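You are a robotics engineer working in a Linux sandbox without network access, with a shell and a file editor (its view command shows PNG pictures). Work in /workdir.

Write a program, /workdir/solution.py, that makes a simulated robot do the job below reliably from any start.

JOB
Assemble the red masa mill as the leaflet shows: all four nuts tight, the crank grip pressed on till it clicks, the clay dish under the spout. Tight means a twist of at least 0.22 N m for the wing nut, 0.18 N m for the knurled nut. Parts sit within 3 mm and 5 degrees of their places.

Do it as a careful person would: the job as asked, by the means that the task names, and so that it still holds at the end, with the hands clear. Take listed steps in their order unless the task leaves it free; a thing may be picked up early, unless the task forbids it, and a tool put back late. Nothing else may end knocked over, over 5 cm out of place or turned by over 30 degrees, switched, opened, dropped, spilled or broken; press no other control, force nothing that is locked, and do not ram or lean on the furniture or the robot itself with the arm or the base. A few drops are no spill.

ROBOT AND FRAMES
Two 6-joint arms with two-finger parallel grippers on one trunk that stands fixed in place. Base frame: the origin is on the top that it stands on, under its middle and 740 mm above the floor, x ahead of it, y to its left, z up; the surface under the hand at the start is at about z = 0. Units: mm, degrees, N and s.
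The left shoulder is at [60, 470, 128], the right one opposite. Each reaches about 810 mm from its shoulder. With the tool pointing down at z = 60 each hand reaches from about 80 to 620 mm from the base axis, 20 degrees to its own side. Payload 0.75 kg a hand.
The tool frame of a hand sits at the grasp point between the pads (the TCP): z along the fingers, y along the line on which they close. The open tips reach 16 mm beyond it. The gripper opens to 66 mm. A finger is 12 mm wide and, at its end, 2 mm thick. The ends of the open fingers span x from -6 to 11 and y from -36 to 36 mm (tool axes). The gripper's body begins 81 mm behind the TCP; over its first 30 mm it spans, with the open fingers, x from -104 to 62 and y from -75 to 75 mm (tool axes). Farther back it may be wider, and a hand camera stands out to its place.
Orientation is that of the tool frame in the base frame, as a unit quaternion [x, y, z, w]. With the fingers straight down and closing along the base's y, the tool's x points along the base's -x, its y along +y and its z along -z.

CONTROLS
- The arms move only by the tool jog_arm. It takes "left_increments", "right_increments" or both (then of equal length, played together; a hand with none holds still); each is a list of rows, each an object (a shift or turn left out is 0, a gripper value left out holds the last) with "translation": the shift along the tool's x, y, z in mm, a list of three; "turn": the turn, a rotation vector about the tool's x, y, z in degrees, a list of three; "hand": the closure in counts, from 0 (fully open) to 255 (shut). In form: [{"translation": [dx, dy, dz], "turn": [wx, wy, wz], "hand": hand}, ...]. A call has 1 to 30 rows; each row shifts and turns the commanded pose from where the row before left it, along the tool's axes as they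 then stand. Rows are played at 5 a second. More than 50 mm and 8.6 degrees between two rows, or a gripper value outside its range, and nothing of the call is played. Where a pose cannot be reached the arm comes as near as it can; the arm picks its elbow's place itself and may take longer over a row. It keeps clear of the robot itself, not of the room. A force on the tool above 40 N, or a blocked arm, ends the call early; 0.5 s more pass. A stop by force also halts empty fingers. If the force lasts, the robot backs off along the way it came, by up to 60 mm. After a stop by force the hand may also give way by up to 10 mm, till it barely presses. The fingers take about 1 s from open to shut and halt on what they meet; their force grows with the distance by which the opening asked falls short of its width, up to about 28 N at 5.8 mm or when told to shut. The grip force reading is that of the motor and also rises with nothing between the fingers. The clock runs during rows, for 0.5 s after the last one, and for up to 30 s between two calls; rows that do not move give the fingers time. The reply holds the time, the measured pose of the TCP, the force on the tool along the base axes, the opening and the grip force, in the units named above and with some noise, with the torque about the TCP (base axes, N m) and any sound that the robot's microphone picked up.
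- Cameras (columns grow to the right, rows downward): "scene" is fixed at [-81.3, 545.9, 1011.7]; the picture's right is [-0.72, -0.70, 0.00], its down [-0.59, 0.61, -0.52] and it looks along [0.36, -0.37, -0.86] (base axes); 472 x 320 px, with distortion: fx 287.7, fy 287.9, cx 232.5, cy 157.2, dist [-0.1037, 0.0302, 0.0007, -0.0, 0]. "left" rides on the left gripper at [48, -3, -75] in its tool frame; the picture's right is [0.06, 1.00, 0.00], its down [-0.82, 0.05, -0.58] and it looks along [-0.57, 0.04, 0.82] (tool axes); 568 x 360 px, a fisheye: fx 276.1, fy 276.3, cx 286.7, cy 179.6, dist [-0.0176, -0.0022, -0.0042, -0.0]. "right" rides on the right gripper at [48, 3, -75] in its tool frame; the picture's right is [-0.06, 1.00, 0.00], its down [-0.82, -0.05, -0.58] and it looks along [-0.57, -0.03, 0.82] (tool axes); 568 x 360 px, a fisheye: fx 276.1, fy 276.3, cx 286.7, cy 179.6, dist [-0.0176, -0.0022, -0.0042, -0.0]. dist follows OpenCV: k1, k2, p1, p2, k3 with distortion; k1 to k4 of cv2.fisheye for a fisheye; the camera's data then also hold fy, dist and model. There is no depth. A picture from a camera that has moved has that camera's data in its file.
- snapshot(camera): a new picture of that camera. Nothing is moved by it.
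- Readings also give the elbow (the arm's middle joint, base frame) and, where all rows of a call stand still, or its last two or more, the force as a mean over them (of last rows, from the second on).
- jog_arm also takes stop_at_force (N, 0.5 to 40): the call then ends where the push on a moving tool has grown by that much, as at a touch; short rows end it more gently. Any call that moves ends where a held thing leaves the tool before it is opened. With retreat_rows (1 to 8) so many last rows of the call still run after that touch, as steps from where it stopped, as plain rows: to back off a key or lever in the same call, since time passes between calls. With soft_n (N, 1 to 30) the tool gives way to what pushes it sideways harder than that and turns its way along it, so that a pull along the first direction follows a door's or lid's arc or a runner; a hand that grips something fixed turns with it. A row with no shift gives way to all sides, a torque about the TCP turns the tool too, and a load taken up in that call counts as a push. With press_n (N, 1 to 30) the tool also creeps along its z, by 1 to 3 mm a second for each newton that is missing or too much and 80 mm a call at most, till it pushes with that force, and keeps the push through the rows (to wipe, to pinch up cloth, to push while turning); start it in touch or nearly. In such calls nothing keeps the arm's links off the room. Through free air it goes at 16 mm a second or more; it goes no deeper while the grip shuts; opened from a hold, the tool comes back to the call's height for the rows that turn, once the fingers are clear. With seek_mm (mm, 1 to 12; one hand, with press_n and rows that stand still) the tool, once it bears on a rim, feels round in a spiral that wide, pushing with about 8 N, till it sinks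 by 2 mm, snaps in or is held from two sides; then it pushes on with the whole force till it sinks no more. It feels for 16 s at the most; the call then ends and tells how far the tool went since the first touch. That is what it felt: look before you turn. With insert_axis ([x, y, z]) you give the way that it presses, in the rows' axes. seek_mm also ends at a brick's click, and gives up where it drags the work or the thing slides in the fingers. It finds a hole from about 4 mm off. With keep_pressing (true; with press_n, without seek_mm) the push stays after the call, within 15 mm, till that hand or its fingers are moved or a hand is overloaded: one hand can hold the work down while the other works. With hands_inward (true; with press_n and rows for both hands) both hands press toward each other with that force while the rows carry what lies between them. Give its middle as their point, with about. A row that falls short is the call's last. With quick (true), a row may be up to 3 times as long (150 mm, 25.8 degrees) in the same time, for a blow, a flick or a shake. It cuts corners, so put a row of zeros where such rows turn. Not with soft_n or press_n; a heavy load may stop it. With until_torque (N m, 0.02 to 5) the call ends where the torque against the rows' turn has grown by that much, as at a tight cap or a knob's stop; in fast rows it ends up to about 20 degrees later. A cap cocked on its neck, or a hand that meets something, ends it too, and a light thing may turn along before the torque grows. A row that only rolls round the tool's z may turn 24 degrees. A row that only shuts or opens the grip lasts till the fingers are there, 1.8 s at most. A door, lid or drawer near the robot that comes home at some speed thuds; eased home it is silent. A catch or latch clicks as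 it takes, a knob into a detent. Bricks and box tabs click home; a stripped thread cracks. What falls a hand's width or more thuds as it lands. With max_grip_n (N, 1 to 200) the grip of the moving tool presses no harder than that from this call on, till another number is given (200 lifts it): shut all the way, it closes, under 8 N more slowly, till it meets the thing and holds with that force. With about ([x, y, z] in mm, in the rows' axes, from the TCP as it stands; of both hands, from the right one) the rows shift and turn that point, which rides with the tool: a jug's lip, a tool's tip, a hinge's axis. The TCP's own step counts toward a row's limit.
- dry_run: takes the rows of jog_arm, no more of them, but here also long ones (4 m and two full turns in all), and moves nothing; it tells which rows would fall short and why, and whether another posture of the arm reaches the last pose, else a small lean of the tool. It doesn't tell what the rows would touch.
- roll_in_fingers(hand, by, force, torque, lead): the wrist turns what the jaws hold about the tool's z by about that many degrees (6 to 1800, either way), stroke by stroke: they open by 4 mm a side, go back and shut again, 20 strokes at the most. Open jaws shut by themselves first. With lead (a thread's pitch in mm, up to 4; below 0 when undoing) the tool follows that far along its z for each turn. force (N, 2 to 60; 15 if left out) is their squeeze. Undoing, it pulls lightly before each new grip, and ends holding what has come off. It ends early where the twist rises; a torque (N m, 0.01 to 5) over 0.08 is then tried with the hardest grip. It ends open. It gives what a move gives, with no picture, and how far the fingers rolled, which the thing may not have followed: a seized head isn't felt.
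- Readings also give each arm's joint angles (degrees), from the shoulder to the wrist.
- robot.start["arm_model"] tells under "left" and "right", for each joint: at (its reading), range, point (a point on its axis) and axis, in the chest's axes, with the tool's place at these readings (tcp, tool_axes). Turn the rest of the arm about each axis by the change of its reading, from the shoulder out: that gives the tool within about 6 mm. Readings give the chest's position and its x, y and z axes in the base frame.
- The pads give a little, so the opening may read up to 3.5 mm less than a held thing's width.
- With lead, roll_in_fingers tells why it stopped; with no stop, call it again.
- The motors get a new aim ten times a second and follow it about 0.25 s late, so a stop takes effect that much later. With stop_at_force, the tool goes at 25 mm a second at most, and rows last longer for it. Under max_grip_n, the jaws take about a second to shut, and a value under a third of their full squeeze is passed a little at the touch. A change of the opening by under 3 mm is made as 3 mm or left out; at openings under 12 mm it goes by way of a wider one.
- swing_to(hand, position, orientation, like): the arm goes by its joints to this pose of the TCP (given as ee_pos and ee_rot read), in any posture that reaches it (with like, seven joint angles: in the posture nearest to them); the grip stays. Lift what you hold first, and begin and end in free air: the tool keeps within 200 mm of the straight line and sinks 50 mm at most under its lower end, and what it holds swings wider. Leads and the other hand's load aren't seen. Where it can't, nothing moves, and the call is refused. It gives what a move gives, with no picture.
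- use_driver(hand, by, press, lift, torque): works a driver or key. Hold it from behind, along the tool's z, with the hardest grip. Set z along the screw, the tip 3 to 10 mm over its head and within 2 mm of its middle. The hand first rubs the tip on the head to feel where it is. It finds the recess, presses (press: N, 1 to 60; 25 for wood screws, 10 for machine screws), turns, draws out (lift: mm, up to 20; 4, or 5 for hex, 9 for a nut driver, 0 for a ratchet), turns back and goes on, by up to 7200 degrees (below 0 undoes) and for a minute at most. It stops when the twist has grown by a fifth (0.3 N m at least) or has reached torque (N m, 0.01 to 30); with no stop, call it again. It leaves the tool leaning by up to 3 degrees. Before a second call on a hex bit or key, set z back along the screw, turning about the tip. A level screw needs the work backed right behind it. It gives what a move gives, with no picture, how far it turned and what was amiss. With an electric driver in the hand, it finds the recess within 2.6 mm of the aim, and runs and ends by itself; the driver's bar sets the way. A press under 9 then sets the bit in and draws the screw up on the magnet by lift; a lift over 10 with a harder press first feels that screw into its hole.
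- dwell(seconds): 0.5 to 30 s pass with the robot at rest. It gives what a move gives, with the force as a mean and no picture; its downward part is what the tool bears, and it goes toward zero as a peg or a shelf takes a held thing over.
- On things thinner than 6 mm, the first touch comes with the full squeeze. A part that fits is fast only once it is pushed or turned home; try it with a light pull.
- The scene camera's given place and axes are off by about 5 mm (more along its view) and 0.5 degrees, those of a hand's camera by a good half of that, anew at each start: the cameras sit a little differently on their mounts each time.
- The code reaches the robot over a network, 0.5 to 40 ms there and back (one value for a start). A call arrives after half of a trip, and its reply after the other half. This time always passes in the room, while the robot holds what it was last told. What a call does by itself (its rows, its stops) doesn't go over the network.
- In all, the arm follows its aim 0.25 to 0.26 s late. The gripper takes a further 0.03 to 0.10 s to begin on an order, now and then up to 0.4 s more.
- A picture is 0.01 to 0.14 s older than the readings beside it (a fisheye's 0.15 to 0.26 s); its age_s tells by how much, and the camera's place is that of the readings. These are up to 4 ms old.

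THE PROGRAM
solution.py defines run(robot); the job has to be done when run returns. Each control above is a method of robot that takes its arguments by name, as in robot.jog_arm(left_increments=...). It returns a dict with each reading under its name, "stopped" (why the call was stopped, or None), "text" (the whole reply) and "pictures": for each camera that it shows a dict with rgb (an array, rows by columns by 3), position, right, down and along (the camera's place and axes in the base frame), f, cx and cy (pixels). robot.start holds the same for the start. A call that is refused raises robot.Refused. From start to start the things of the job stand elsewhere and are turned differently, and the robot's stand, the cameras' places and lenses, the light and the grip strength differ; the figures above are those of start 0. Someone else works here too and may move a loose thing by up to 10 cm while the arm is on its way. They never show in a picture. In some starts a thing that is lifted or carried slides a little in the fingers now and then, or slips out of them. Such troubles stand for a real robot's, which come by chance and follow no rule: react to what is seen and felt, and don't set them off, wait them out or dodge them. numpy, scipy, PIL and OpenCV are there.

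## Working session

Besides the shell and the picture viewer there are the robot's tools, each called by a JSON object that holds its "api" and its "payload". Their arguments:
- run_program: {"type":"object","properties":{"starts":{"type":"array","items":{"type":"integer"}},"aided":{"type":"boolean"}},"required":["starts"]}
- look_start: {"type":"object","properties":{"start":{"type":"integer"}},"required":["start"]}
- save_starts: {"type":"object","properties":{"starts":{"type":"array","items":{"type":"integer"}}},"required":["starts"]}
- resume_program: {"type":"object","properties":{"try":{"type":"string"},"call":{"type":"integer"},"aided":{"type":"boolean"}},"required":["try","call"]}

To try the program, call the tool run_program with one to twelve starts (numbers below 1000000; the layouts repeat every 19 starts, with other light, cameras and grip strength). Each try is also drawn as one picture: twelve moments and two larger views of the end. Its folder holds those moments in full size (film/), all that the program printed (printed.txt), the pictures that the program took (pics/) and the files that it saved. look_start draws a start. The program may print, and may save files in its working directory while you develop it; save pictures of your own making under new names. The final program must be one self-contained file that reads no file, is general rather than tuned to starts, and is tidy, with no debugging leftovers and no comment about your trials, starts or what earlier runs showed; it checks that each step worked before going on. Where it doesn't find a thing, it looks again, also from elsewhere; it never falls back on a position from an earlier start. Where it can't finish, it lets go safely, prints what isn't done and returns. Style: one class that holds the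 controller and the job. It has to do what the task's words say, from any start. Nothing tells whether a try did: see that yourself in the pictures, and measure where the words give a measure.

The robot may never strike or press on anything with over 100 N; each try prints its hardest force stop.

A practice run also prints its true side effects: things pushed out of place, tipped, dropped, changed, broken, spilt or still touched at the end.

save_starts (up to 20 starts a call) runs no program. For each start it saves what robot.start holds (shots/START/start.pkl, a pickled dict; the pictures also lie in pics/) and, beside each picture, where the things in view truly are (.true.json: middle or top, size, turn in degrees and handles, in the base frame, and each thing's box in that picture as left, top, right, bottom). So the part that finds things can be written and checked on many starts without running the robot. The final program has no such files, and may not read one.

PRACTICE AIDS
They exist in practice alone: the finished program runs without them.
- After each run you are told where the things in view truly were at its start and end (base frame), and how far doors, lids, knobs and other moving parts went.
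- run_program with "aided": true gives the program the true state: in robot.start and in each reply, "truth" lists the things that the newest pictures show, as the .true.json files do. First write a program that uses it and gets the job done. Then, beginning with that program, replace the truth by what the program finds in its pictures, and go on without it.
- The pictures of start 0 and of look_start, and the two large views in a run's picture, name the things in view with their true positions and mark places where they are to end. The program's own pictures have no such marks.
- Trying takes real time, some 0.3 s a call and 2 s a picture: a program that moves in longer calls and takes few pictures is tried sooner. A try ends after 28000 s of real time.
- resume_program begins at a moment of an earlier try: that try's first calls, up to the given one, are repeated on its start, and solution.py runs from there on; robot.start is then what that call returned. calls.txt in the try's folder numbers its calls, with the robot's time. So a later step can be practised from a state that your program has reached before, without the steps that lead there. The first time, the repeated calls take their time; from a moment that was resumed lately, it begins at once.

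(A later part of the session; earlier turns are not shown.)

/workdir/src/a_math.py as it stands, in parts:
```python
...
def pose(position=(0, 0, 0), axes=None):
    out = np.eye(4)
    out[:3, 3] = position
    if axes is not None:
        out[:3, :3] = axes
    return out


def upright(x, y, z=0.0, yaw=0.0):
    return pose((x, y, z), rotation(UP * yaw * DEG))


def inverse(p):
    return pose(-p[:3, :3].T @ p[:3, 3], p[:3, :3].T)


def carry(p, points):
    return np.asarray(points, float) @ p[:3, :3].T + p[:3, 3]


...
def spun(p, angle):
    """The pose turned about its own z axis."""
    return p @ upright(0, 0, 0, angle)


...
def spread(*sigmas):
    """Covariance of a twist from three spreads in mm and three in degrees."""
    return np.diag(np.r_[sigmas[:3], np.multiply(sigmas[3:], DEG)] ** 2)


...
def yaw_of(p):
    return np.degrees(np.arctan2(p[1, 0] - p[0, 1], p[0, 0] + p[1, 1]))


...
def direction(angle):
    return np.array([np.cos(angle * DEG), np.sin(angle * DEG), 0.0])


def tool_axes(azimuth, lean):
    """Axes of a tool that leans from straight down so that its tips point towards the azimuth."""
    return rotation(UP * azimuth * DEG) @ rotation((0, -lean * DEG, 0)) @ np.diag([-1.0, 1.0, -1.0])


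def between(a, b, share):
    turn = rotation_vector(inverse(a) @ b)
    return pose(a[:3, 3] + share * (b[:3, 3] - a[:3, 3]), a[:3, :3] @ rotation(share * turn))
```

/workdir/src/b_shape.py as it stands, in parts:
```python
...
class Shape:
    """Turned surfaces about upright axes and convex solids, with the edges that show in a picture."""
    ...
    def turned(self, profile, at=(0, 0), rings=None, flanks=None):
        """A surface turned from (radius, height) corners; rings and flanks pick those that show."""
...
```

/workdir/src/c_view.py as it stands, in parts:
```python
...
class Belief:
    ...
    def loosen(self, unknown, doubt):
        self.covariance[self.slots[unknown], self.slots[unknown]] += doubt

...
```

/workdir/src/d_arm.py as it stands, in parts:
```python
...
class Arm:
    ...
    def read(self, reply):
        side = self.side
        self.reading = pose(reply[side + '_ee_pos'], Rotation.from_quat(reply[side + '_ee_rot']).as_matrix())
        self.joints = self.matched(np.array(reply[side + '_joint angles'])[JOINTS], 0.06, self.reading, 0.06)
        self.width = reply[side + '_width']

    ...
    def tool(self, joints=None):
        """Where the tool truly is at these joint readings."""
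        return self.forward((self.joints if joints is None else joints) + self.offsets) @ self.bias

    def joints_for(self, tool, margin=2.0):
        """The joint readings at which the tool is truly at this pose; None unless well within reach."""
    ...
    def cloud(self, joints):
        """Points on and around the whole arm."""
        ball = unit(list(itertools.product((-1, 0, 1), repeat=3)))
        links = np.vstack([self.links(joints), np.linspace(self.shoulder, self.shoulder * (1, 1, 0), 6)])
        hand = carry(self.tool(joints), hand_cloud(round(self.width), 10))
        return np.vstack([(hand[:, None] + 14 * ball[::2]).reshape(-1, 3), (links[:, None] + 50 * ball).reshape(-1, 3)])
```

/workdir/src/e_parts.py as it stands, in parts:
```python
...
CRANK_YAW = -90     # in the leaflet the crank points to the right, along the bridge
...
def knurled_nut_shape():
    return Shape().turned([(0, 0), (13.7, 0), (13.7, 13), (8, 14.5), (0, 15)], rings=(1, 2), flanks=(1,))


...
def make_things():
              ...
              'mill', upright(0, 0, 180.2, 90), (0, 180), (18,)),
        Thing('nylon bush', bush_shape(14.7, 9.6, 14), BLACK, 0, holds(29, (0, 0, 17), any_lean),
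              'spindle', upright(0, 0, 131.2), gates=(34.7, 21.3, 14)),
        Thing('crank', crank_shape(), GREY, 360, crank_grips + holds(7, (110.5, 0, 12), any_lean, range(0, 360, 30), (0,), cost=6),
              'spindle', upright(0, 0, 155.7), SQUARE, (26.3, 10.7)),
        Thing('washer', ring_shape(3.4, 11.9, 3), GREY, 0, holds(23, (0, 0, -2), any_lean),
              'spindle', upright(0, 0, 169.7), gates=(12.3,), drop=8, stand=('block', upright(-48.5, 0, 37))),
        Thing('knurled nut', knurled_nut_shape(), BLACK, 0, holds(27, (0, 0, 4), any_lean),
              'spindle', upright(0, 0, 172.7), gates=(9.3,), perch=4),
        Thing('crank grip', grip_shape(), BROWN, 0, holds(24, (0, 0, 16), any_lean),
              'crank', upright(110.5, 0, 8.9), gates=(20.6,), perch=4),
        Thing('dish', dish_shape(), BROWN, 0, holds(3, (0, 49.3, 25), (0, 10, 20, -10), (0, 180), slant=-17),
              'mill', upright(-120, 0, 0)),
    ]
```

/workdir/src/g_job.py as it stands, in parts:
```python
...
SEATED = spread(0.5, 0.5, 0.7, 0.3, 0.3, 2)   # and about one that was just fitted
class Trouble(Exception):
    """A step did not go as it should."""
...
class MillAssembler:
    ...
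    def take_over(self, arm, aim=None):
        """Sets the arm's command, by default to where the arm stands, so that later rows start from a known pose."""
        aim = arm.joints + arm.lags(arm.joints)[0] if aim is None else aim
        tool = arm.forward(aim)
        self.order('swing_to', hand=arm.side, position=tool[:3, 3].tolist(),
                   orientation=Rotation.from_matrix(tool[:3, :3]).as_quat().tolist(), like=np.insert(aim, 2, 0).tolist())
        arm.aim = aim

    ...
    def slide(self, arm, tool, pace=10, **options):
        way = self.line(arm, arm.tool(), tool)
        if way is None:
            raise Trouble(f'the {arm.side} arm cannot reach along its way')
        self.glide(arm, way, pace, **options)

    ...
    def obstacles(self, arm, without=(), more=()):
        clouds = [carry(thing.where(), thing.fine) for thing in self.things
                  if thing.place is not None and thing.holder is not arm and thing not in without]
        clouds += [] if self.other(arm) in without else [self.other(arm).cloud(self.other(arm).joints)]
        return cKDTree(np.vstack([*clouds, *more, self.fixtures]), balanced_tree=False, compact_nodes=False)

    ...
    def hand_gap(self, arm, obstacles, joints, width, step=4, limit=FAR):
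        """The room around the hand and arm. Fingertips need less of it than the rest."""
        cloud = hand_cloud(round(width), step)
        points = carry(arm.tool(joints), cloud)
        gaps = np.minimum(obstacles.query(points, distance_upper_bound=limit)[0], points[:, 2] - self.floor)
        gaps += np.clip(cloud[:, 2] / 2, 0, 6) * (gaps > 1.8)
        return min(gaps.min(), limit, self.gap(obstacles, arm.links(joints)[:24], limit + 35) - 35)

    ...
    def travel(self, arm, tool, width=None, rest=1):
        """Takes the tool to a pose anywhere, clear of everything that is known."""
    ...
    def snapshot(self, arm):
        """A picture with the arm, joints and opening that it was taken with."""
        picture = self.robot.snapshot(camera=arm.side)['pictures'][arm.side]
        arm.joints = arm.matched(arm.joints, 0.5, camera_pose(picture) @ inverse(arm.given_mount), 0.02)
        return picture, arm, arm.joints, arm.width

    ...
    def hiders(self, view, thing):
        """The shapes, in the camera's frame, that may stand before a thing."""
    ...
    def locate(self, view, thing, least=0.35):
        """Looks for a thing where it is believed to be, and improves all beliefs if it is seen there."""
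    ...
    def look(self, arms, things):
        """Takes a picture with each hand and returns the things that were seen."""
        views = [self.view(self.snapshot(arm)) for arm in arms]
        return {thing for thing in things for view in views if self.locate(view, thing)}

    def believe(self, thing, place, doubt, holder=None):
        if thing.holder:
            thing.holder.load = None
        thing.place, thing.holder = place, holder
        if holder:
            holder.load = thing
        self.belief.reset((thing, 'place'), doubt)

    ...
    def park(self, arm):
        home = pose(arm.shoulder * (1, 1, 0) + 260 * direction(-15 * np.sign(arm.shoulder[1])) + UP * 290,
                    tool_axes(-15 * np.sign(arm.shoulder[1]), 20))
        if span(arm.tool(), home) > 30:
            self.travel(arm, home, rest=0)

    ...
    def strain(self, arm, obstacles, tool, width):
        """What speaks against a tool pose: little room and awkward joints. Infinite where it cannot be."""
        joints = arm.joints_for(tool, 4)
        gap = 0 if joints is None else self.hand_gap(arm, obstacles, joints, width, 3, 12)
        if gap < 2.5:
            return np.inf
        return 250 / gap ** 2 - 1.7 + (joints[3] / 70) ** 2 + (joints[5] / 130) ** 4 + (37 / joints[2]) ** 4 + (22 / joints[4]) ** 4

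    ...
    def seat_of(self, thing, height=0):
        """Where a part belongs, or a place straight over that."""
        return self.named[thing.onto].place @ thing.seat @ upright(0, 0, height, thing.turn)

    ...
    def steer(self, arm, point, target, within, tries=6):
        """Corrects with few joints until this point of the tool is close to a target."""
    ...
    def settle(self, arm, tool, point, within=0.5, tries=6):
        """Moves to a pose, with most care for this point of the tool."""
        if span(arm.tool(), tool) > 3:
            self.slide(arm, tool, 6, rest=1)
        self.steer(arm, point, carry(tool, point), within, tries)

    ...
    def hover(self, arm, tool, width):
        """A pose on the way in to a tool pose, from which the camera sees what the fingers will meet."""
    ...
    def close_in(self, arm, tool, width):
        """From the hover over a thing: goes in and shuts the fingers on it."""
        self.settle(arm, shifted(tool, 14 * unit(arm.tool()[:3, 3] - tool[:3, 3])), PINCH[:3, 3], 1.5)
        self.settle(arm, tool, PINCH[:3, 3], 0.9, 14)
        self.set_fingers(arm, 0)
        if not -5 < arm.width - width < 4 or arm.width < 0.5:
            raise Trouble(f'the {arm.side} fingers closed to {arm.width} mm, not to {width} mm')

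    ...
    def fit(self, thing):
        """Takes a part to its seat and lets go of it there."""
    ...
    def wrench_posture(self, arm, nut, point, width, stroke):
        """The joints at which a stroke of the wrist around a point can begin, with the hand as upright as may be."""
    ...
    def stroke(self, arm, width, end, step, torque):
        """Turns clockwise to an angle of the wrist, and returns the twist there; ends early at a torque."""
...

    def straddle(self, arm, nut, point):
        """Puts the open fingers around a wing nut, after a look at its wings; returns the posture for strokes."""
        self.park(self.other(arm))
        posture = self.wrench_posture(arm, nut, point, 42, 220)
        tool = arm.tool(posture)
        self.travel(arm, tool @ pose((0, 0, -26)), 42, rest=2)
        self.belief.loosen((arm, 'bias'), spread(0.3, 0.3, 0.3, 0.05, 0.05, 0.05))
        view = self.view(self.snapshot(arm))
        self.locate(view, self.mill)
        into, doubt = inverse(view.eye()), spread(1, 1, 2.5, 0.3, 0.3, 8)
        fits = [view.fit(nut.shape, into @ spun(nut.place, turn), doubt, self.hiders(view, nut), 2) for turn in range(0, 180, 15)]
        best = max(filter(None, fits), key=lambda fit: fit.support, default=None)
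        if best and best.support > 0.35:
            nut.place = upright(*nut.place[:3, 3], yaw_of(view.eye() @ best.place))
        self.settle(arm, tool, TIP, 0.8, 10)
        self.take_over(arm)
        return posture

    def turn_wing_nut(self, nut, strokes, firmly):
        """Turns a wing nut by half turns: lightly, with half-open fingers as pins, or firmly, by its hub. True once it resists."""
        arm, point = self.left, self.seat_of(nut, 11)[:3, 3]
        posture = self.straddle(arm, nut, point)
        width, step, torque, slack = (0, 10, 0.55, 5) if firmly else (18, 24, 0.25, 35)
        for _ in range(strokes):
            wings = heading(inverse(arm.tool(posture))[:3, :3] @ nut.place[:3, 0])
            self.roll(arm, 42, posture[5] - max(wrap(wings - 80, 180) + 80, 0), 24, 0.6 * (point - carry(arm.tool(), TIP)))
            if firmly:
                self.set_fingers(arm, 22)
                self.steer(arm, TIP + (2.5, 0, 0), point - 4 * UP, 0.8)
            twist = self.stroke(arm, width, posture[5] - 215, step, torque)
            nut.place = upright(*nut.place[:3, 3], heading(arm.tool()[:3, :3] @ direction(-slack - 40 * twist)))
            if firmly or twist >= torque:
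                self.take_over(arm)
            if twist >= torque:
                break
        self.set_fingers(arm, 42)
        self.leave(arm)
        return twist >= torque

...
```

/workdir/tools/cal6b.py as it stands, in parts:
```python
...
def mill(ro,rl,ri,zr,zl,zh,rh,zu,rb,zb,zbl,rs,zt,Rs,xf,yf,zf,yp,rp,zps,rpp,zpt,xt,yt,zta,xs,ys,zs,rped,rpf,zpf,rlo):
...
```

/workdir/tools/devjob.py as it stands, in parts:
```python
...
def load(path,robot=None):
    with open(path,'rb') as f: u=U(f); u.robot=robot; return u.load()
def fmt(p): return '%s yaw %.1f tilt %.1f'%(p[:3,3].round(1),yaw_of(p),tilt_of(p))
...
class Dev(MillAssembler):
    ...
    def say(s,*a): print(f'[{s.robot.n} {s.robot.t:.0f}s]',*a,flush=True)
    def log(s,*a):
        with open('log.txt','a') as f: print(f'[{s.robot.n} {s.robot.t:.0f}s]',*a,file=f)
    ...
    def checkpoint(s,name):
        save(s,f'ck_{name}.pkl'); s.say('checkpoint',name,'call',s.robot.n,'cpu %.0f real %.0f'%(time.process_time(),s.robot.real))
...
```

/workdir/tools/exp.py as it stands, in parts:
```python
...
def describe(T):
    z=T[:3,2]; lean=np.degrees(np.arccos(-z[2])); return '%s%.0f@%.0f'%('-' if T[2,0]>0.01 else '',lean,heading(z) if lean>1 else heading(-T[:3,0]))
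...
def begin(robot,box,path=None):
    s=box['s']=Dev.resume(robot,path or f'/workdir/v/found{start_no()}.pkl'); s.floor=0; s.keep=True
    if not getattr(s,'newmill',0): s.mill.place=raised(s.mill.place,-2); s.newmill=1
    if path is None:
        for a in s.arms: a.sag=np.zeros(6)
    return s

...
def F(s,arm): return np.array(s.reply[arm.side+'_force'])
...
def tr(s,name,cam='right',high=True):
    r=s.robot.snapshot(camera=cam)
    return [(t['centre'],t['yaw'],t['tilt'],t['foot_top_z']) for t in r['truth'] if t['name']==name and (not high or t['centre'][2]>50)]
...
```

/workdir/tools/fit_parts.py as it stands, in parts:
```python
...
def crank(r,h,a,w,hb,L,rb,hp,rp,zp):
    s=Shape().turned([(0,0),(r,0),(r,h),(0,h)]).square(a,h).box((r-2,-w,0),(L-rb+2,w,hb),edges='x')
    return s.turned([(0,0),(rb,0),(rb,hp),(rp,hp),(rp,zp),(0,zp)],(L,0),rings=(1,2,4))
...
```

```bash
cd /workdir; cut -c1-170 runs/042_start4/log.txt | sed 's/  */ /g' | grep -v "mill OK" | head -90
```

```text
[4 1406s] fit 4 r crank OK sup 0.65 n 192 sur 0.5 d [ 1. 0.6 -0.4 -0.1 -0. -0.4] dist 159
[11 1414s] fit 11 r crank OK sup 0.77 n 169 sur 0.4 d [-0.3 -0. -1. 0.1 0.4 0.2] dist 120
[11 1414s] held 15.0 [-0. -0. 0.2 0.3 0.3 0.3]
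[13 1419s] fit 13 r crank OK sup 0.72 n 166 sur 0.7 d [-0.5 -0.1 -0.3 0.2 0.5 -0. ] dist 120
[20 1435s] fit 20 l crank OK sup 0.51 n 519 sur 1.5 d [-2.8 3.5 -0.2 0.3 0.2 0.1] dist 127
[27 1443s] fit 27 l crank OK sup 0.42 n 627 sur 0.5 d [ 0.6 0.3 -0.9 0.1 -0.1 -0.3] dist 87
[27 1443s] held 15.0 [ 0.6 0.3 -0.1 0.3 0.1 -0.2]
[32 1453s] fit 31 l spindle OK sup 0.52 n 39 sur 0.6 d [ 0. -0.2 0.1 0. -0. -0.1] dist 275
[32 1453s] fit 32 r spindle OK sup 0.49 n 69 sur 0.4 d [ 0.1 -0.1 0.1 -0. 0. 0. ] dist 325
[32 1453s] fit 31 l crank OK sup 0.53 n 624 sur 0.8 d [-0.5 -0.2 0.2 0.5 0.1 0.1] dist 86
[32 1453s] fit 32 r crank OK sup 0.49 n 191 sur 1.3 d [-0.8 -0.1 1. -0.1 0.1 0.1] dist 220
[36 1456s] fit 35 l spindle OK sup 0.74 n 20 sur 0.7 d [-0.1 -0.1 0.1 0. -0. -0.1] dist 263
[36 1456s] fit 36 r spindle OK sup 0.47 n 69 sur 0.2 d [-0. 0. -0.1 -0. 0. -0. ] dist 324
[36 1456s] fit 35 l crank OK sup 0.49 n 624 sur 0.3 d [ 0.2 -0. -0.3 0.2 -0. -0. ] dist 86
[36 1456s] fit 36 r crank OK sup 0.58 n 169 sur 0.8 d [-0. -0. -0.4 -0.3 0. 0. ] dist 221
[39 1459s] lower 19.3 [-0.1 0.4 30.6 0.2 -0.3 0.2] -> [-0.1 -0.3 21.9 -0.1 0.1 0.2] [ 3.8 -3.3 1. ]
[43 1461s] fit 42 l spindle hidden
[43 1461s] fit 43 r spindle OK sup 0.47 n 43 sur 0.0 d [ 0. -0. 0. 0. -0. -0.] dist 324
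[43 1461s] fit 42 l crank OK sup 0.53 n 628 sur 0.7 d [-0.4 -0. 0.3 -0.6 0. -0. ] dist 85
[43 1461s] fit 43 r crank OK sup 0.55 n 203 sur 0.6 d [-0. 0. 0. -0.2 0.2 -0. ] dist 226
[48 1467s] lower 3.7 [ 0.2 -0.1 15.3 -0.1 -0.2 -0.1] -> [-0.3 0.1 4.1 -0.1 -0. 0.1] [ 4.2 -4.4 1.7]
[49 1468s] lower -2.0 [-0.3 0.1 4.1 -0.1 -0. 0.1] -> [-0.3 -0.1 -1.1 -0. -0.2 0.1] [ 4.5 -3.9 2.8]
[53 1470s] fit 52 l crank OK sup 0.46 n 604 sur 3.4 d [-0.7 0.3 2.1 -0.5 5.5 -1.2] dist 107
[53 1470s] fit 53 r crank OK sup 0.48 n 285 sur 2.3 d [ 0.7 -0.1 -1.4 -0.2 0.2 -0.1] dist 230
[57 1482s] fit 57 r washer OK sup 0.66 n 92 sur 1.3 d [-1.1 1.8 -3. 0.1 -0.2 -0. ] dist 143
[65 1491s] fit 65 r washer OK sup 0.77 n 94 sur 1.6 d [-1.4 -0.9 1.5 0.7 -2. -0. ] dist 99
[65 1491s] held 21.3 [-0.5 -0.7 2.2 0.6 -2.7 0.2]
[70 1502s] fit 69 r spindle REJ sup 0.31 n 22 sur -1.0 d [-0.3 0.1 0.1 0. -0.1 0.1] dist 251
[70 1502s] fit 70 l spindle REJ sup 0.24 n 20 sur -1.0 d [ 0. 0. -0. -0. 0. -0.] dist 320
[70 1502s] fit 69 r washer OK sup 0.66 n 92 sur 0.6 d [-0.7 0. -0.4 0.2 -0.5 -0. ] dist 99
[70 1502s] fit 70 l washer OK sup 0.48 n 53 sur 1.8 d [-2.5 -0.4 -1.3 -0.3 0.3 0.1] dist 211
[76 1507s] fit 75 r spindle OK sup 0.43 n 18 sur 1.7 d [-0.5 0.2 -0. 0. -0.2 0.1] dist 242
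[76 1507s] fit 76 l spindle REJ sup 0.27 n 17 sur -1.0 d [-0. -0. 0. 0. -0. 0.] dist 321
[76 1507s] fit 75 r washer OK sup 0.66 n 94 sur 0.2 d [-0.2 0.1 -0.1 0.2 -0.1 -0. ] dist 101
[76 1507s] fit 76 l washer REJ sup 0.33 n 54 sur -1.0 d [-0.6 -0.2 -0.4 -0.1 0.1 0. ] dist 212
[84 1516s] lower 5.3 [-1.2 0.5 17.4 0.3 0.6 -0. ] -> [ 1.6 0.6 12. -0.1 0.9 0.3] [3.4 7.1 6.1]
[92 1524s] lower 5.3 [-0.8 0.2 16.5 0.3 0.6 -0.1] -> [ 1.3 0.9 12.1 -0.1 0.6 0.1] [2.1 4.1 3.3]
[96 1528s] lower 5.3 [ 0.1 -0.9 16.4 -0.1 0.2 0.1] -> [ 1.9 -0.2 12. -0.2 0.5 0.2] [4. 7.9 5.9]
[104 1536s] lower 5.3 [ 1.1 0.2 16.3 0.1 0.3 0.3] -> [ 2.6 1.5 12.3 -0.1 0.5 0.1] [3.8 6.5 5. ]
[109 1540s] fit 109 l mill REJ sup 0.34 n 48 sur -1.0 d [ 0. -0.2 0. -0. 0. -0.1] dist 360
[109 1540s] fit 108 r spindle REJ sup 0.34 n 19 sur -1.0 d [-0.2 0.1 -0.1 -0. -0.1 0. ] dist 243
[109 1540s] fit 109 l spindle REJ sup 0.27 n 20 sur -1.0 d [-0.1 -0.1 -0. 0. -0. 0. ] dist 319
[109 1540s] fit 108 r washer OK sup 0.66 n 94 sur 0.1 d [-0.2 -0.1 -0.1 0.1 -0.3 -0. ] dist 101
[109 1540s] fit 109 l washer OK sup 0.40 n 53 sur 1.0 d [-0.7 -0.1 -0.3 -0.2 0. 0. ] dist 211
[112 1543s] lower 5.3 [-1.3 -0.4 15.6 -0.1 0.4 0.3] -> [-2.6 -0.9 11.6 -0.2 0.8 -0. ] [0. 1.7 9.7]
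[121 1553s] lower 5.3 [ 2.2 -1. 18.5 -0.2 0.2 -0. ] -> [ 1.6 -0.2 4.8 0.1 -0.4 0. ] [4. 5.6 2.3]
[122 1554s] lower 4.0 [ 1.6 -0.2 4.8 0.1 -0.4 0. ] -> [ 1.1 0. 4.1 -0.1 -0.3 -0.2] [-1.1 -1. -2.4]
[126 1556s] fit 125 l washer OK sup 0.40 n 53 sur 0.9 d [-0.9 0.9 0.3 -0.5 0.5 0. ] dist 216
[126 1556s] fit 126 r washer OK sup 0.67 n 91 sur 2.8 d [ 1.5 -0. -1.4 -3.1 1.2 -0. ] dist 113
[130 1567s] fit 130 l knurled nut OK sup 0.59 n 110 sur 0.5 d [ 0.7 -1.3 -0.1 0. -0. 0. ] dist 146
[135 1573s] fit 135 l knurled nut OK sup 0.48 n 100 sur 0.7 d [-0.2 0.2 0.1 0.8 1.3 -0. ] dist 103
[135 1573s] held 25.9 [ 0.3 -0.4 1.1 0.6 1.1 -0.1]
[140 1582s] fit 139 l spindle hidden
[140 1582s] fit 140 r spindle REJ sup 0.23 n 34 sur -1.0 d [-0.1 -0. -0.1 0. -0. 0. ] dist 319
[140 1582s] fit 139 l knurled nut OK sup 0.49 n 99 sur 0.2 d [ 0. 0.1 0.1 -0. 0.1 0. ] dist 103
[140 1582s] fit 140 r knurled nut OK sup 0.69 n 45 sur 1.5 d [-1. 0.7 1.5 0.1 -0.4 0. ] dist 208
[143 1584s] fit 142 l spindle hidden
[143 1584s] fit 143 r spindle REJ sup 0.28 n 27 sur -1.0 d [-0. -0.2 -0.1 0. -0. -0. ] dist 319
[143 1584s] fit 142 l knurled nut OK sup 0.43 n 99 sur 0.5 d [-0.1 -0.2 -0.2 0.1 0.6 -0. ] dist 102
[143 1584s] fit 143 r knurled nut OK sup 0.66 n 47 sur 0.3 d [-0.1 -0. -0.1 0.2 -0.2 0. ] dist 211
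[144 1585s] lower 2.3 [-0.3 0.3 12.9 0.4 0.3 -0. ] -> [ 0.2 0.2 4.9 -0. 0. 0.1] [ 3.7 -3.8 3.8]
[145 1586s] lower 2.0 [ 0.2 0.2 4.9 -0. 0. 0.1] -> [ 0. 0.1 4.9 -0. -0.1 0.2] [ 3.3 -3.8 1.3]
[149 1589s] fit 148 l knurled nut OK sup 0.52 n 133 sur 0.9 d [ 0.6 -0.6 1.4 1.3 0.1 -0. ] dist 122
[149 1589s] fit 149 r knurled nut OK sup 0.48 n 77 sur 0.9 d [-0.1 -0.1 -0.6 0.3 -0.1 0. ] dist 213
```

```bash
cd /workdir; cat tools/fake.py; cat > tools/k1.py <<'E'
exec(open('/workdir/tools/exp.py').read(),globals())
s=load('/workdir/runs/042_start4/ck_knurled_nut.pkl'); L,R=s.arms; crank=s.named['crank']; nut=s.named['knurled nut']
print(fmt(crank.place),fmt(nut.place),fmt(s.mill.place))
goal=upright(*s.seat_of(crank)[:3,3],yaw_of(s.mill.place)-90)
home=lambda arm: pose(arm.shoulder*(1,1,0)+260*direction(-15*np.sign(arm.shoulder[1]))+UP*290,tool_axes(-15*np.sign(arm.shoulder[1]),20))
for lean in (-65,-55,-45,-35,35,45,55,65):
  for az in (30,50,70,90):
    L.joints=L.joints_for(home(L)); s.named['crank'].place=c0=getattr(s,'c0',crank.place); s.c0=c0
    ob=s.obstacles(R); axes=tool_axes(az+180*(lean<0),lean)
    tools=[pose(carry(p,(110.5,0,21)),axes)@inverse(PINCH) for p in (c0,goal)]
    a=s.strain(R,ob,tools[0],19); crank.place=goal; b=s.strain(R,s.obstacles(R),tools[1],19)
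    if max(a,b)==np.inf: print(lean,az,a,b); continue
    R.joints=R.joints_for(tools[1]); R.width=7
    try:
        q=s.wrench_posture(L,nut,s.seat_of(nut,9)[:3,3],40,190); ob=s.obstacles(L,[nut]); g=min(s.hand_gap(L,ob,np.r_[q[:5],r],40) for r in np.arange(q[5]-190,q[5],10))
        ob=cKDTree(R.cloud(R.joints)); g2=min(s.hand_gap(L,ob,np.r_[q[:5],r],40) for r in np.arange(q[5]-190,q[5],10))
        print(lean,az,'%.1f %.1f'%(a,b),R.joints.round(),describe(L.tool(q)),q.round(),'%.1f %.1f'%(g,g2))
    except Trouble as e: print(lean,az,a,b,e)
E
python3 tools/k1.py
```

```text
exec(open('/workdir/tools/devjob.py').read())
class Fake:
    """kinematic stand-in for planner tests"""
    class Refused(Exception): pass
    def __init__(s,n):
        s.start=pickle.load(open(f'/workdir/shots/{n}/start.pkl','rb')); s.arms={h:Arm(h,s.start) for h in ('left','right')}
        s.cmd={h:a.forward(a.joints) for h,a in s.arms.items()}; s.w={h:66. for h in s.arms}; s.t=0
        s.start['truth']=json.load(open(f'/workdir/shots/{n}/pics/000_scene.true.json'))
        if isinstance(s.start['truth'],dict): s.start['truth']=s.start['truth']['things']
    def reply(s):
        r={'stopped':None,'text':'','time_s':s.t,'pictures':{}}
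        for h,a in s.arms.items():
            T=s.cmd[h]; q=a.solve(T); assert q is not None
            r.update({h+'_ee_pos':T[:3,3],h+'_ee_rot':Rotation.from_matrix(T[:3,:3]).as_quat(),h+'_joint angles':np.insert(q,2,0),h+'_width':s.w[h],h+'_force':[0,0,0],h+'_wrist_torque':[0,0,0]})
        return r
    def jog_arm(s,left_increments=(),right_increments=(),**kw):
        for h,rows in (('left',left_increments),('right',right_increments)):
            assert len(rows)<=30
            for r in rows:
                t,w=np.array(r.get('translation',[0,0,0])),np.array(r.get('turn',[0,0,0])); assert np.linalg.norm(t)<=50 and np.linalg.norm(w)<=8.6
                s.cmd[h]=s.cmd[h]@from_twist(np.r_[t,w*DEG])
                if 'hand' in r: s.w[h]=66*(1-r['hand']/255)
        s.t+=0.5+0.2*max(len(left_increments),len(right_increments)); return s.reply()
    def dry_run(s,**kw): return {'text':'every row is in reach','stopped':None}
    def swing_to(s,hand,position,orientation,like=None):
        s.cmd[hand]=pose(position,Rotation.from_quat(orientation).as_matrix()); return s.reply()
    def snapshot(s,camera):
        p=dict(s.start['pictures'][camera]); c=s.cmd[camera]@s.arms[camera].given_mount; p.update(position=c[:3,3],right=c[:3,0],down=c[:3,1],along=c[:3,2]); return {'pictures':{camera:p}}
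[395.1  92.7 204.3] yaw -56.6 tilt 5.2 [394.8  92.9 226.8] yaw 4.6 tilt 1.2 [394.1  93.7  -2. ] yaw 0.3 tilt 0.0
-65 30 2.8 2.3 [ 64.  10. 100. -73.  33. -93.] 4@-45 [ 47.  30.  44.   4. 101.  20.] 15.1 32.7
-65 50 inf inf
-65 70 2.7 2.9 [ 44.   8. 103.  76.  23.  96.] 4@-45 [ 47.  30.  44.   4. 101.  20.] 15.1 40.0
-65 90 2.2 2.0 [37. 15. 92. 73. 49. 88.] 4@-45 [ 47.  30.  44.   4. 101.  20.] 15.1 40.0
-55 30 2.5 2.2 [  63.   11.   92.  -47.   38. -118.] 4@-45 [ 47.  30.  44.   4. 101.  20.] 15.1 18.6
-55 50 inf 4.7149157969331785
-55 70 2.6 2.5 [ 46.   9.  95.  42.  30. 129.] 4@-45 [ 47.  30.  44.   4. 101.  20.] 15.1 37.2
-55 90 2.2 2.0 [ 39.  16.  85.  55.  52. 105.] 4@-45 [ 47.  30.  44.   4. 101.  20.] 15.1 40.0
-45 30 2.9 2.5 [  61.   14.   83.  -29.   48. -135.] -4@-46 [ 47.  30.  44.   4. 101. 160.] 13.5 13.5
-45 50 inf inf
-45 70 3.0 2.9 [ 47.  12.  85.  25.  43. 146.] 4@-45 [ 47.  30.  44.   4. 101.  20.] 15.1 20.2
-45 90 2.4 2.2 [ 41.  18.  76.  39.  59. 119.] 4@-45 [ 47.  30.  44.   4. 101.  20.] 15.1 24.1
-35 30 3.5 2.9 [  59.   18.   71.  -18.   61. -146.] -4@-61 [ 47.  30.  44.   5. 102. 170.] 11.6 11.6
-35 50 inf inf
-35 70 3.6 3.3 [ 48.  17.  73.  15.  58. 154.] -4@-61 [ 47.  30.  44.   5. 102. 170.] 12.5 12.5
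-35 90 3.2 2.4 [ 44.  22.  65.  27.  69. 130.] -4@-61 [ 47.  30.  44.   5. 102. 170.] 11.4 11.4
35 30 1.7 1.3 [ 59.  19.  69. -17.  62.  33.] -16@-105 [ 42.  25.  54.  18.  93. 170.] 11.3 11.3
35 50 1.6 1.2 [54. 17. 72. -2. 56.  5.] -16@-90 [ 43.  21.  59.  15.  88. 170.] 11.5 11.5
35 70 1.8 1.2 [ 48.  18.  71.  15.  59. -25.] -16@-105 [ 42.  25.  54.  18.  93. 170.] 11.5 11.5
35 90 2.5 1.4 [ 44.  23.  63.  27.  70. -49.] -16@-120 [ 41.  29.  47.  20. 100. 170.] 10.8 10.8
45 30 1.3 1.2 [ 60.  14.  81. -28.  49.  43.] -4@-76 [ 47.  30.  43.   6. 102. 170.] 10.9 10.9
45 50 1.2 1.1 [54. 11. 85. -4. 39.  7.] -4@-61 [ 47.  30.  44.   5. 102. 170.] 9.9 9.9
45 70 1.4 1.1 [ 47.  13.  83.  24.  44. -33.] -8@-76 [ 46.  26.  51.   8.  96. 170.] 10.5 10.5
45 90 1.7 1.3 [ 42.  19.  74.  39.  60. -60.] -12@-60 [ 46.  21.  58.   7.  88. 170.] 12.4 12.4
55 30 1.4 1.4 [ 62.  11.  90. -45.  38.  60.] -4@-46 [ 47.  30.  44.   4. 101. 160.] 13.5 13.5
55 50 1.6 1.7 [54.  8. 95. -9. 23. 12.] -4@-46 [ 47.  30.  44.   4. 101. 160.] 15.2 16.5
55 70 1.5 1.4 [ 46.   9.  93.  41.  31. -49.] -4@-46 [ 47.  30.  44.   4. 101. 140.] 12.4 12.4
55 90 1.7 1.5 [ 39.  16.  83.  54.  52. -74.] 4@-45 [ 47.  30.  44.   4. 101.  20.] 15.1 17.7
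65 30 2.2 2.1 [ 64.  10.  99. -71.  33.  85.] -4@-46 [ 47.  30.  44.   4. 101. 150.] 15.2 18.8
65 50 inf inf
65 70 2.3 2.6 [ 45.   8. 101.  72.  24. -81.] 4@-45 [ 47.  30.  44.   4. 101.  20.] 15.1 33.1
65 90 2.0 2.0 [ 37.  15.  91.  72.  49. -90.] 4@-45 [ 47.  30.  44.   4. 101.  20.] 15.1 40.0
```

```bash
cd /workdir; python3 - <<'E'
s=open('src/g_job.py').read()
i=s.index("    def straddle(self"); j=s.index("    def turn_wing_nut")
s=s[:i]+'''    def find_wings(self, view, nut):
        into, doubt = inverse(view.eye()), spread(1, 1, 2.5, 0.3, 0.3, 8)
        fits = [view.fit(nut.shape, into @ spun(nut.place, turn), doubt, self.hiders(view, nut), 2) for turn in range(0, 180, 15)]
        best = max(filter(None, fits), key=lambda fit: fit.support, default=None)
        if best and best.support > 0.35:
            nut.place = upright(*nut.place[:3, 3], yaw_of(view.eye() @ best.place))

    def straddle(self, arm, nut, point):
        """Puts the open fingers around a nut, and returns the posture from which strokes begin."""
        posture = self.wrench_posture(arm, nut, point, 42, 220)
        tool = arm.tool(posture)
        self.travel(arm, tool @ pose((0, 0, -26)), 42, rest=2)
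        self.belief.loosen((arm, 'bias'), spread(0.3, 0.3, 0.3, 0.05, 0.05, 0.05))
        view = self.view(self.snapshot(arm))
        self.locate(view, self.mill)
        if nut.period:
            self.find_wings(view, nut)
        self.settle(arm, tool, TIP, 0.8, 10)
        self.take_over(arm)
        return posture

'''+s[j:]
s=s.replace('''        posture = self.straddle(arm, nut, point)
        width, step''','''        self.park(self.right)
        posture = self.straddle(arm, nut, point)
        width, step''')
s+='''
    def take_crank(self, point, width):
        """The right hand takes the crank's end from the side and brings it level and into the leaflet's direction."""
        arm, crank = self.right, self.named['crank']
        self.park(self.left)
        obstacles, yaw = self.obstacles(arm), yaw_of(self.mill.place) + CRANK_YAW
        tools = [pose(carry(crank.place, point), tool_axes(yaw + turn, lean)) @ inverse(PINCH)
                 for turn in (0, -10, -20) for lean in (-55, -60)]
        tool = min(tools, key=lambda tool: self.strain(arm, obstacles, tool, width + 14))
        self.travel(arm, self.hover(arm, tool, width + 14), width + 14, rest=2)
        self.belief.loosen((crank, 'place'), spread(0.3, 0.3, 0.5, 1, 1, 2))
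        self.look([arm], [self.mill, crank])
        self.close_in(arm, pose(carry(crank.place, point), tool[:3, :3]) @ inverse(PINCH), width)
        start, goal = crank.place, upright(*self.seat_of(crank)[:3, 3], yaw)
        level = upright(*goal[:3, 3], yaw_of(start))
        for place in [level] + [between(level, goal, share) for share in (1 / 3, 2 / 3, 1)]:
            self.slide(arm, pose(carry(place, point), tool[:3, :3]) @ inverse(PINCH), 6)
        self.steer(arm, PINCH[:3, 3], carry(goal, point), 1.5)
        self.take_over(arm)
        self.believe(crank, goal, SEATED)

    def tighten_knurled_nut(self):
        """The right hand keeps the spindle from turning, by the crank, while the left one screws the nut down."""
        arm, nut = self.left, self.named['knurled nut']
        self.take_crank((110.5, 0, 21), 7)
        point = self.seat_of(nut, 12)[:3, 3]
        posture = self.straddle(arm, nut, point)
        for count in range(20):
            self.roll(arm, 40, posture[5], 24, 0.6 * (point - carry(arm.tool(), TIP)))
            self.steer(arm, TIP + (2.5, 0, 0), point, 2.5)
            twist = self.stroke(arm, 0, posture[5] - 215, 16, 0.4)
            self.take_over(arm)
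            if twist > 0.25:
                break
        else:
            raise Trouble('the knurled nut does not get tight')
'''
open('src/g_job.py','w').write(s)
s=open('src/e_parts.py').read()
s=s.replace("Shape().turned([(0, 0), (13.7, 0), (13.7, 13), (8, 14.5), (0, 15)], rings=(1, 2), flanks=(1,))","Shape().turned([(0, 0), (13.7, 0), (13.7, 13), (8, 16), (0, 17)], rings=(1, 2), flanks=(1,))")
s=s.replace("gates=(9.3,), perch=4)","gates=(9.3,), perch=5)")
open('src/e_parts.py','w').write(s)
E
cat > solution.py <<'E'
exec(open('/workdir/tools/exp.py').read(),globals())
@guard
def run(robot,box):
    s=begin(robot,box,'/workdir/runs/042_start4/ck_knurled_nut.pkl')
    L,R=s.arms; cur=s.named['knurled nut']
    roll=s.roll
    def r(arm,w,end,step,*a,**k):
        x=roll(arm,w,end,step,*a,**k); f=F(s,arm); T=s.twist(arm); fr=F(s,R)
        t=''
        if w==0:
            z=s.robot.snapshot(camera='right')['truth']; t=[(y['yaw'],y['tilt'],y['foot_top_z'][0]) for y in z if y['name'] in('knurled nut','mill crank')]
        s.log('roll',w,round(end),x[25:50],'q6 %.1f lag %.1f T %.2f w %.1f'%(arm.joints[5],(arm.aim-arm.joints)[5],T,arm.width),f,carry(inverse(upright(*s.seat_of(cur)[:3,3]))@arm.tool(),(0,0,12)).round(1),fr,t); return x
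    s.roll=r
    tc=s.take_crank
    def take(*a):
        tc(*a); del s.roll,s.take_crank; s.checkpoint('held'); s.roll=r; s.say(R.width,F(s,R),tr(s,'mill crank'))
    s.take_crank=take
    s.tighten_knurled_nut()
    del s.roll; s.checkpoint('knurled_tight')
E
```

```text
(no output)
```

{"api": "resume_program", "payload": {"try": "042_start4", "call": 1088, "aided": true}}

```text
start 4: the program ran to its end; ended at 1740 s after 134 calls; force stops 0; side effects: mill crank is still touched; mill crank nut is still touched; picture: runs/043_start4/film.png
truly, at the start (base frame, mm): bronze bush middle [342.0, -54.0, 11.0], turned -79.0 degrees; mill spindle middle [166.0, -300.0, 98.0], turned -64.0 degrees; masa wiper middle [247.0, 170.0, 9.0], turned -13.0 degrees; grinding plate middle [284.0, 328.0, 12.0], turned -93.0 degrees; corn hopper middle [456.0, 579.0, 35.0], turned -81.0 degrees; feed worm middle [304.0, -121.0, 17.0], turned -96.0 degrees; ring gasket middle [243.0, 505.0, 16.0], turned -89.0 degrees; upper plate middle [452.0, 352.0, 15.0], turned -90.0 degrees; bearing bridge middle [616.0, -201.0, 7.0], turned -98.0 degrees; nylon bush middle [363.0, -104.0, 12.0], turned -92.0 degrees; mill crank middle [490.0, -90.0, 15.0], turned -96.0 degrees; crank washer middle [144.0, -256.0, 39.0], turned -64.0 degrees; clay dish middle [340.0, -288.0, 19.0], turned -94.0 degrees; wing nut middle [187.0, -24.0, 10.0], turned -51.0 degrees; wing nut middle [130.0, -29.0, 10.0], turned -34.0 degrees; wing nut middle [226.0, -111.0, 10.0], turned -18.0 degrees
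truly, at the end (base frame, mm): mill spindle middle [396.0, 90.0, 140.0], turned 76.0 degrees; grinding plate middle [395.0, 90.0, 93.0], turned 166.0 degrees; corn hopper middle [394.0, 90.0, 139.0], turned 161.0 degrees; feed worm middle [396.0, 90.0, 122.0], turned -104.0 degrees; upper plate middle [389.0, 79.0, 109.0], turned 149.0 degrees; bearing bridge middle [396.0, 90.0, 187.0], turned -90.0 degrees; nylon bush middle [397.0, 90.0, 192.0], turned -125.0 degrees; mill crank middle [391.0, 36.0, 220.0], turned -96.0 degrees; crank washer middle [397.0, 90.0, 220.0], turned 37.0 degrees; clay dish middle [340.0, -288.0, 19.0], turned -94.0 degrees; wing nut middle [351.0, 165.0, 113.0], turned -164.0 degrees; wing nut middle [351.0, 15.0, 113.0], turned 95.0 degrees; wing nut middle [482.0, 90.0, 113.0], turned -161.0 degrees; knurled nut middle [398.0, 90.0, 230.0], turned -128.0 degrees; crank grip middle [302.0, 1.0, 21.0], turned -106.0 degrees; leaflet middle [644.0, 350.0, 133.0], turned -90.0 degrees
[14 1612s] checkpoint held call 14 cpu 2 real 41
[15 1612s] 6.6 [-1.  -0.1 -2.5] [([394.0, 35.0, 219.0], -89.0, 1, [203.0, 235.0])]
[134 1740s] checkpoint knurled_tight call 134 cpu 4 real 402
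```

```bash
cd /workdir; cut -c1-190 runs/043_start4/log.txt | sed 's/  */ /g' | grep -v "mill OK\|swing_to None\|jog_arm" | head -70
```

```text
[4 1600s] fit 4 r crank OK sup 0.48 n 267 sur 2.2 d [-0.3 -1.2 0.5 0.3 -1.5 0.2] dist 221
[21 1622s] roll 40 50 q6 49.8 lag 0.2 T -0.01 w 38.8 [ 3.7 -3.6 2.3] [ 0.2 -0.1 12.3] [ 0.7 0.9 -2.3] 
[23 1626s] roll 0 -165 q6 -164.3 lag -0.7 T 0.04 w 25.9 [-0.2 1.1 -0.2] [-0.2 -0.1 12.1] [ 0.5 -0.9 -1.9] [(-90.0, 2, 205.0), (38.0, 1, 226.0)]
[25 1629s] roll 40 50 q6 49.2 lag 0.8 T 0.00 w 39.9 [-1.8 2.8 -2. ] [-0. 0. 14.6] [ 0.3 -0.4 -0.6] 
[28 1634s] roll 0 -165 q6 -164.3 lag -0.7 T 0.08 w 25.9 [-2.5 1.4 7.6] [ 1.1 0. 10.3] [ 1.5 -0.1 -2.3] [(-91.0, 2, 206.0), (-178.0, 1, 226.0)]
[30 1638s] roll 40 50 q6 49.1 lag 0.9 T -0.03 w 39.9 [ 2.4 -3.3 2.1] [ 0.7 -0.6 11.8] [ 0.3 -0.2 -0.8] 
[32 1642s] roll 0 -165 q6 -164.2 lag -0.8 T 0.05 w 25.5 [-2.3 1.7 -3.3] [ 0.5 -1. 11.2] [ 0.4 0.5 -1.9] [(-91.0, 3, 204.0), (-33.0, 1, 225.0)]
[34 1645s] roll 40 50 q6 49.2 lag 0.8 T -0.02 w 39.5 [ 1.6 -2.4 1.3] [ 0.8 -0.9 12.8] [ 0.7 1.1 -1.2] 
[36 1649s] roll 0 -165 q6 -164.5 lag -0.5 T 0.06 w 25.5 [ 2.2 -1.6 1.3] [-0.3 -1.2 12.4] [ 0.4 0. -1.2] [(-90.0, 3, 205.0), (111.0, 1, 224.0)]
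[38 1652s] roll 40 50 q6 49.3 lag 0.7 T -0.01 w 39.5 [ 3. -3. 1.6] [-0.4 -1.5 12.8] [ 0.4 0.4 -1.4] 
[41 1657s] roll 0 -165 q6 -164.2 lag -0.8 T 0.05 w 25.9 [-11.2 10.8 1.5] [-0. 0.3 7.9] [ 0.2 -0.8 -0.3] [(-92.0, 4, 205.0), (-105.0, 1, 224.0)]
[43 1660s] roll 40 50 q6 49.5 lag 0.5 T -0.01 w 39.9 [ 1.5 -2.2 0.8] [ 0.4 -0.5 9.7] [ 0.1 0.6 -1.4] 
[45 1664s] roll 0 -165 q6 -164.4 lag -0.6 T 0.01 w 25.5 [ 2.1 -4.3 1. ] [ 0.1 -1.2 12.1] [ 0.2 2.5 -2.4] [(-90.0, 3, 206.0), (39.0, 1, 225.0)]
[47 1668s] roll 40 50 q6 49.2 lag 0.8 T -0.04 w 39.5 [ 0.6 -1.7 0.6] [ 0.4 -1.1 13. ] [-0.3 0.7 -1.5] 
[49 1672s] roll 0 -165 q6 -164.4 lag -0.6 T 0.08 w 25.5 [-3.5 4. -1.4] [-0.2 -0.6 13.6] [ 0.4 -1. -0.1] [(-91.0, 4, 205.0), (-177.0, 1, 224.0)]
[51 1675s] roll 40 50 q6 49.2 lag 0.8 T -0.01 w 39.5 [-0.4 1.5 -0.5] [ 0.5 -0.6 12.6] [-0.5 1.3 -2.4] 
[53 1679s] roll 0 -165 q6 -164.3 lag -0.7 T 0.03 w 25.5 [-3.5 4. -6.3] [-0.4 -0.3 16.2] [ 0.4 -1.1 0.2] [(-91.0, 2, 208.0), (-32.0, 1, 226.0)]
[55 1682s] roll 40 50 q6 49.3 lag 0.7 T 0.03 w 39.5 [ 2.7 -3.4 1.8] [-0.8 -0.7 15.3] [-0.2 0.9 -3.2] 
[58 1690s] roll 0 -165 q6 -163.7 lag -1.3 T 0.18 w 25.9 [-12.1 12. 0.1] [0.5 1.7 9.4] [-0.3 -1.2 -4.7] [(-93.0, 2, 206.0), (113.0, 1, 223.0)]
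[60 1693s] roll 40 50 q6 49.4 lag 0.6 T 0.01 w 39.9 [-1.7 1.3 -1.4] [ 0.6 1.1 14.3] [-0.4 1. -3.3] 
[62 1698s] roll 0 -165 q6 -164.0 lag -1.0 T 0.14 w 25.5 [ 1.2 -0.8 -0.3] [ 1.4 1.2 16.2] [-2. 0.4 -2.4] [(-92.0, 0, 210.0), (-101.0, 1, 227.0)]
[64 1701s] roll 40 50 q6 49.4 lag 0.6 T 0.01 w 39.5 [-1.3 2.5 -1.5] [ 0.7 1.1 18.1] [ 0.1 1.7 -2.5] 
[68 1705s] roll 0 -165 nd): the torque grew by t q6 30.0 lag -0.6 T 0.09 w 26.6 [-0.6 1. 0.8] [3.8 1.1 9.4] [-1.1 0.9 0.2] [(-93.0, 1, 210.0), (-115.0, 1, 227.0)]
[70 1706s] roll 0 25 q6 26.0 lag -0.6 T 0.11 w 26.6 [ 2. -1.7 2.4] [3.9 0.9 9.3] [-0.4 0.2 -2. ] [(-93.0, 1, 210.0), (-119.0, 1, 227.0)]
[72 1707s] roll 0 21 q6 22.2 lag -0.8 T 0.17 w 26.6 [ 2.2 -3. 5.3] [4.2 0.3 7.2] [-1.1 1. -3.7] [(-94.0, 1, 207.0), (-123.0, 1, 224.0)]
[74 1708s] roll 0 17 q6 19.1 lag -1.7 T 0.36 w 26.6 [-4.4 3.9 0.3] [4. 0.6 7.2] [-3.4 0.3 -3.9] [(-94.0, 1, 207.0), (-126.0, 1, 224.0)]
[76 1709s] roll 0 13 q6 15.2 lag -1.8 T 0.38 w 26.9 [-3.2 3.8 -0.1] [4.2 0.7 7.3] [-3.1 -0.3 -2.6] [(-94.0, 1, 207.0), (-127.0, 1, 224.0)]
[78 1710s] roll 0 9 q6 10.9 lag -1.6 T 0.34 w 26.9 [-2.4 2.6 0.1] [4.1 0.6 7.2] [-2.7 1. -1.2] [(-94.0, 1, 207.0), (-127.0, 1, 224.0)]
[80 1711s] roll 0 5 q6 6.5 lag -1.1 T 0.21 w 26.9 [-0.9 0.2 0.2] [4.1 0.3 7.3] [-2.2 0.5 -1.9] [(-94.0, 1, 207.0), (-127.0, 1, 224.0)]
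[82 1712s] roll 0 1 q6 2.2 lag -0.8 T 0.19 w 26.6 [-6. 4.6 0.4] [4.1 0.3 7.1] [-1.4 -0.4 -1.6] [(-94.0, 1, 207.0), (-127.0, 1, 224.0)]
[84 1712s] roll 0 -3 q6 -2.1 lag -0.5 T 0.06 w 26.2 [-4.5 4.8 -0.3] [4. 0. 7.2] [-1.3 -0.5 -0.4] [(-94.0, 1, 207.0), (-127.0, 1, 224.0)]
[87 1714s] roll 0 -165 nd): the torque grew by t q6 -9.0 lag -0.4 T -0.03 w 26.9 [ 0.6 -1.5 2.2] [ 3.5 -0.3 7.1] [ 0.2 1.4 -1.5] [(-94.0, 1, 207.0), (-117.0, 1, 224.0)]
[89 1716s] roll 0 -13 q6 -12.8 lag -0.6 T 0.15 w 26.9 [ 0.6 -2.8 3.8] [ 3.5 -0.5 6.8] [-1.4 0.3 -3.3] [(-95.0, 1, 206.0), (-121.0, 1, 223.0)]
[91 1717s] roll 0 -17 q6 -16.5 lag -0.9 T 0.14 w 26.9 [-0.3 0. 2. ] [ 3.3 -0.4 6.3] [-2.2 -0.5 -2.2] [(-95.0, 1, 206.0), (-125.0, 1, 223.0)]
[93 1718s] roll 0 -21 q6 -19.8 lag -1.7 T 0.36 w 26.9 [-2. 1.2 -0.5] [ 3.5 -0.1 6.2] [-3.1 -1.8 -1.7] [(-95.0, 1, 206.0), (-127.0, 1, 223.0)]
[95 1719s] roll 0 -25 q6 -23.6 lag -1.9 T 0.33 w 26.9 [-3.7 2.8 0.5] [ 3.4 -0.2 6.4] [-3.7 -1.9 -1.5] [(-95.0, 1, 206.0), (-128.0, 1, 223.0)]
[97 1720s] roll 0 -29 q6 -28.1 lag -1.3 T 0.26 w 26.9 [-0.9 -1.7 1.6] [ 3.3 -0.4 6.4] [-3. -1. -2.1] [(-95.0, 1, 206.0), (-128.0, 1, 223.0)]
[99 1721s] roll 0 -33 q6 -32.3 lag -1.1 T 0.20 w 26.9 [-4.1 3.2 -0.2] [ 3. -0.6 6.2] [-2.9 -2.4 -1.6] [(-95.0, 1, 206.0), (-128.0, 1, 223.0)]
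[101 1722s] roll 0 -37 q6 -36.9 lag -0.5 T 0.13 w 26.6 [ 2.8 -4.8 8.3] [ 3. -1.6 4.7] [-1. 1.8 -6.2] [(-95.0, 1, 204.0), (-128.0, 1, 221.0)]
[104 1724s] roll 0 -165 nd): the torque grew by t q6 -48.6 lag -0.2 T 0.01 w 26.9 [-3.6 3.3 0.7] [ 1.1 -1.9 5. ] [-0.1 0.7 0.7] [(-95.0, 1, 205.0), (-117.0, 1, 222.0)]
[106 1725s] roll 0 -53 q6 -52.0 lag -0.8 T 0.13 w 26.9 [ 1.4 -2.5 3.2] [ 1.3 -1.8 4.8] [ 0.9 1.5 -2.1] [(-96.0, 1, 205.0), (-121.0, 1, 222.0)]
[108 1726s] roll 0 -57 q6 -56.2 lag -0.6 T 0.10 w 26.9 [-0.2 -2.5 2.7] [ 1.3 -1.9 4.5] [-0.5 -0.3 -2.4] [(-96.0, 1, 204.0), (-125.0, 1, 221.0)]
[110 1727s] roll 0 -61 q6 -59.2 lag -1.6 T 0.32 w 26.9 [ 0.1 -3.3 5.8] [ 1.3 -1.9 4.2] [-2.4 -0.9 -1.8] [(-96.0, 1, 204.0), (-128.0, 1, 221.0)]
[112 1728s] roll 0 -65 q6 -63.3 lag -1.5 T 0.31 w 26.9 [-4. 0.4 0.1] [ 0.9 -2.1 4.2] [-2.8 -1.5 -1.5] [(-96.0, 1, 204.0), (-129.0, 1, 221.0)]
[114 1729s] roll 0 -69 q6 -67.7 lag -1.1 T 0.22 w 26.9 [-4.1 0.4 -0.1] [ 0.7 -1.5 4.3] [-2.3 -2.3 -2.3] [(-96.0, 1, 204.0), (-129.0, 1, 221.0)]
[116 1730s] roll 0 -73 q6 -71.8 lag -1.0 T 0.16 w 26.6 [-5.1 2.2 0.5] [ 0.3 -2.1 4.2] [-2.1 -1.1 -0.5] [(-96.0, 1, 204.0), (-129.0, 1, 221.0)]
[118 1731s] roll 0 -77 q6 -76.1 lag -0.7 T 0.09 w 25.9 [-4.4 0.7 1.9] [-0.6 -2.7 4.1] [-1.7 -1.9 -0.9] [(-96.0, 1, 204.0), (-128.0, 1, 221.0)]
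[121 1733s] roll 0 -165 nd): the torque grew by t q6 -84.8 lag -0.4 T 0.10 w 25.9 [-2.2 -3.3 9.7] [-4. -5.5 3.8] [-0.7 0.3 -1.4] [(-96.0, 1, 204.0), (-119.0, 1, 221.0)]
[123 1734s] roll 0 -89 q6 -88.0 lag -1.2 T 0.23 w 25.9 [-8. 1.2 6.7] [-4.3 -5.5 3.9] [-0.2 -2.4 -1.3] [(-97.0, 1, 204.0), (-120.0, 1, 221.0)]
[125 1735s] roll 0 -93 q6 -92.0 lag -1.2 T 0.27 w 25.2 [-10.7 2.7 1.9] [-5.5 -5.4 4.1] [-1.2 -1.8 0.1] [(-97.0, 1, 204.0), (-121.0, 1, 221.0)]
[127 1736s] roll 0 -97 q6 -95.5 lag -1.7 T 0.29 w 24.8 [-11.7 4. 6. ] [-6.5 -5.4 4. ] [-1. -3.8 -1.2] [(-97.0, 1, 204.0), (-122.0, 1, 221.0)]
[129 1737s] roll 0 -101 q6 -99.8 lag -1.4 T 0.24 w 24.8 [-15.4 7.2 -0.5] [-6.9 -5. 3.9] [-1.4 -2.4 0. ] [(-96.0, 1, 204.0), (-126.0, 1, 221.0)]
[131 1738s] roll 0 -105 q6 -103.3 lag -1.9 T 0.38 w 24.8 [-16.7 9.2 1.3] [-7.8 -4.7 4. ] [-1.8 -4. 0.6] [(-96.0, 1, 204.0), (-127.0, 1, 221.0)]
[133 1739s] roll 0 -109 q6 -107.1 lag -2.1 T 0.53 w 24.5 [-17.7 8.8 0.7] [-8.2 -4.2 3.8] [-1.6 -3.1 -0.4] [(-97.0, 1, 204.0), (-128.0, 1, 221.0)]
```

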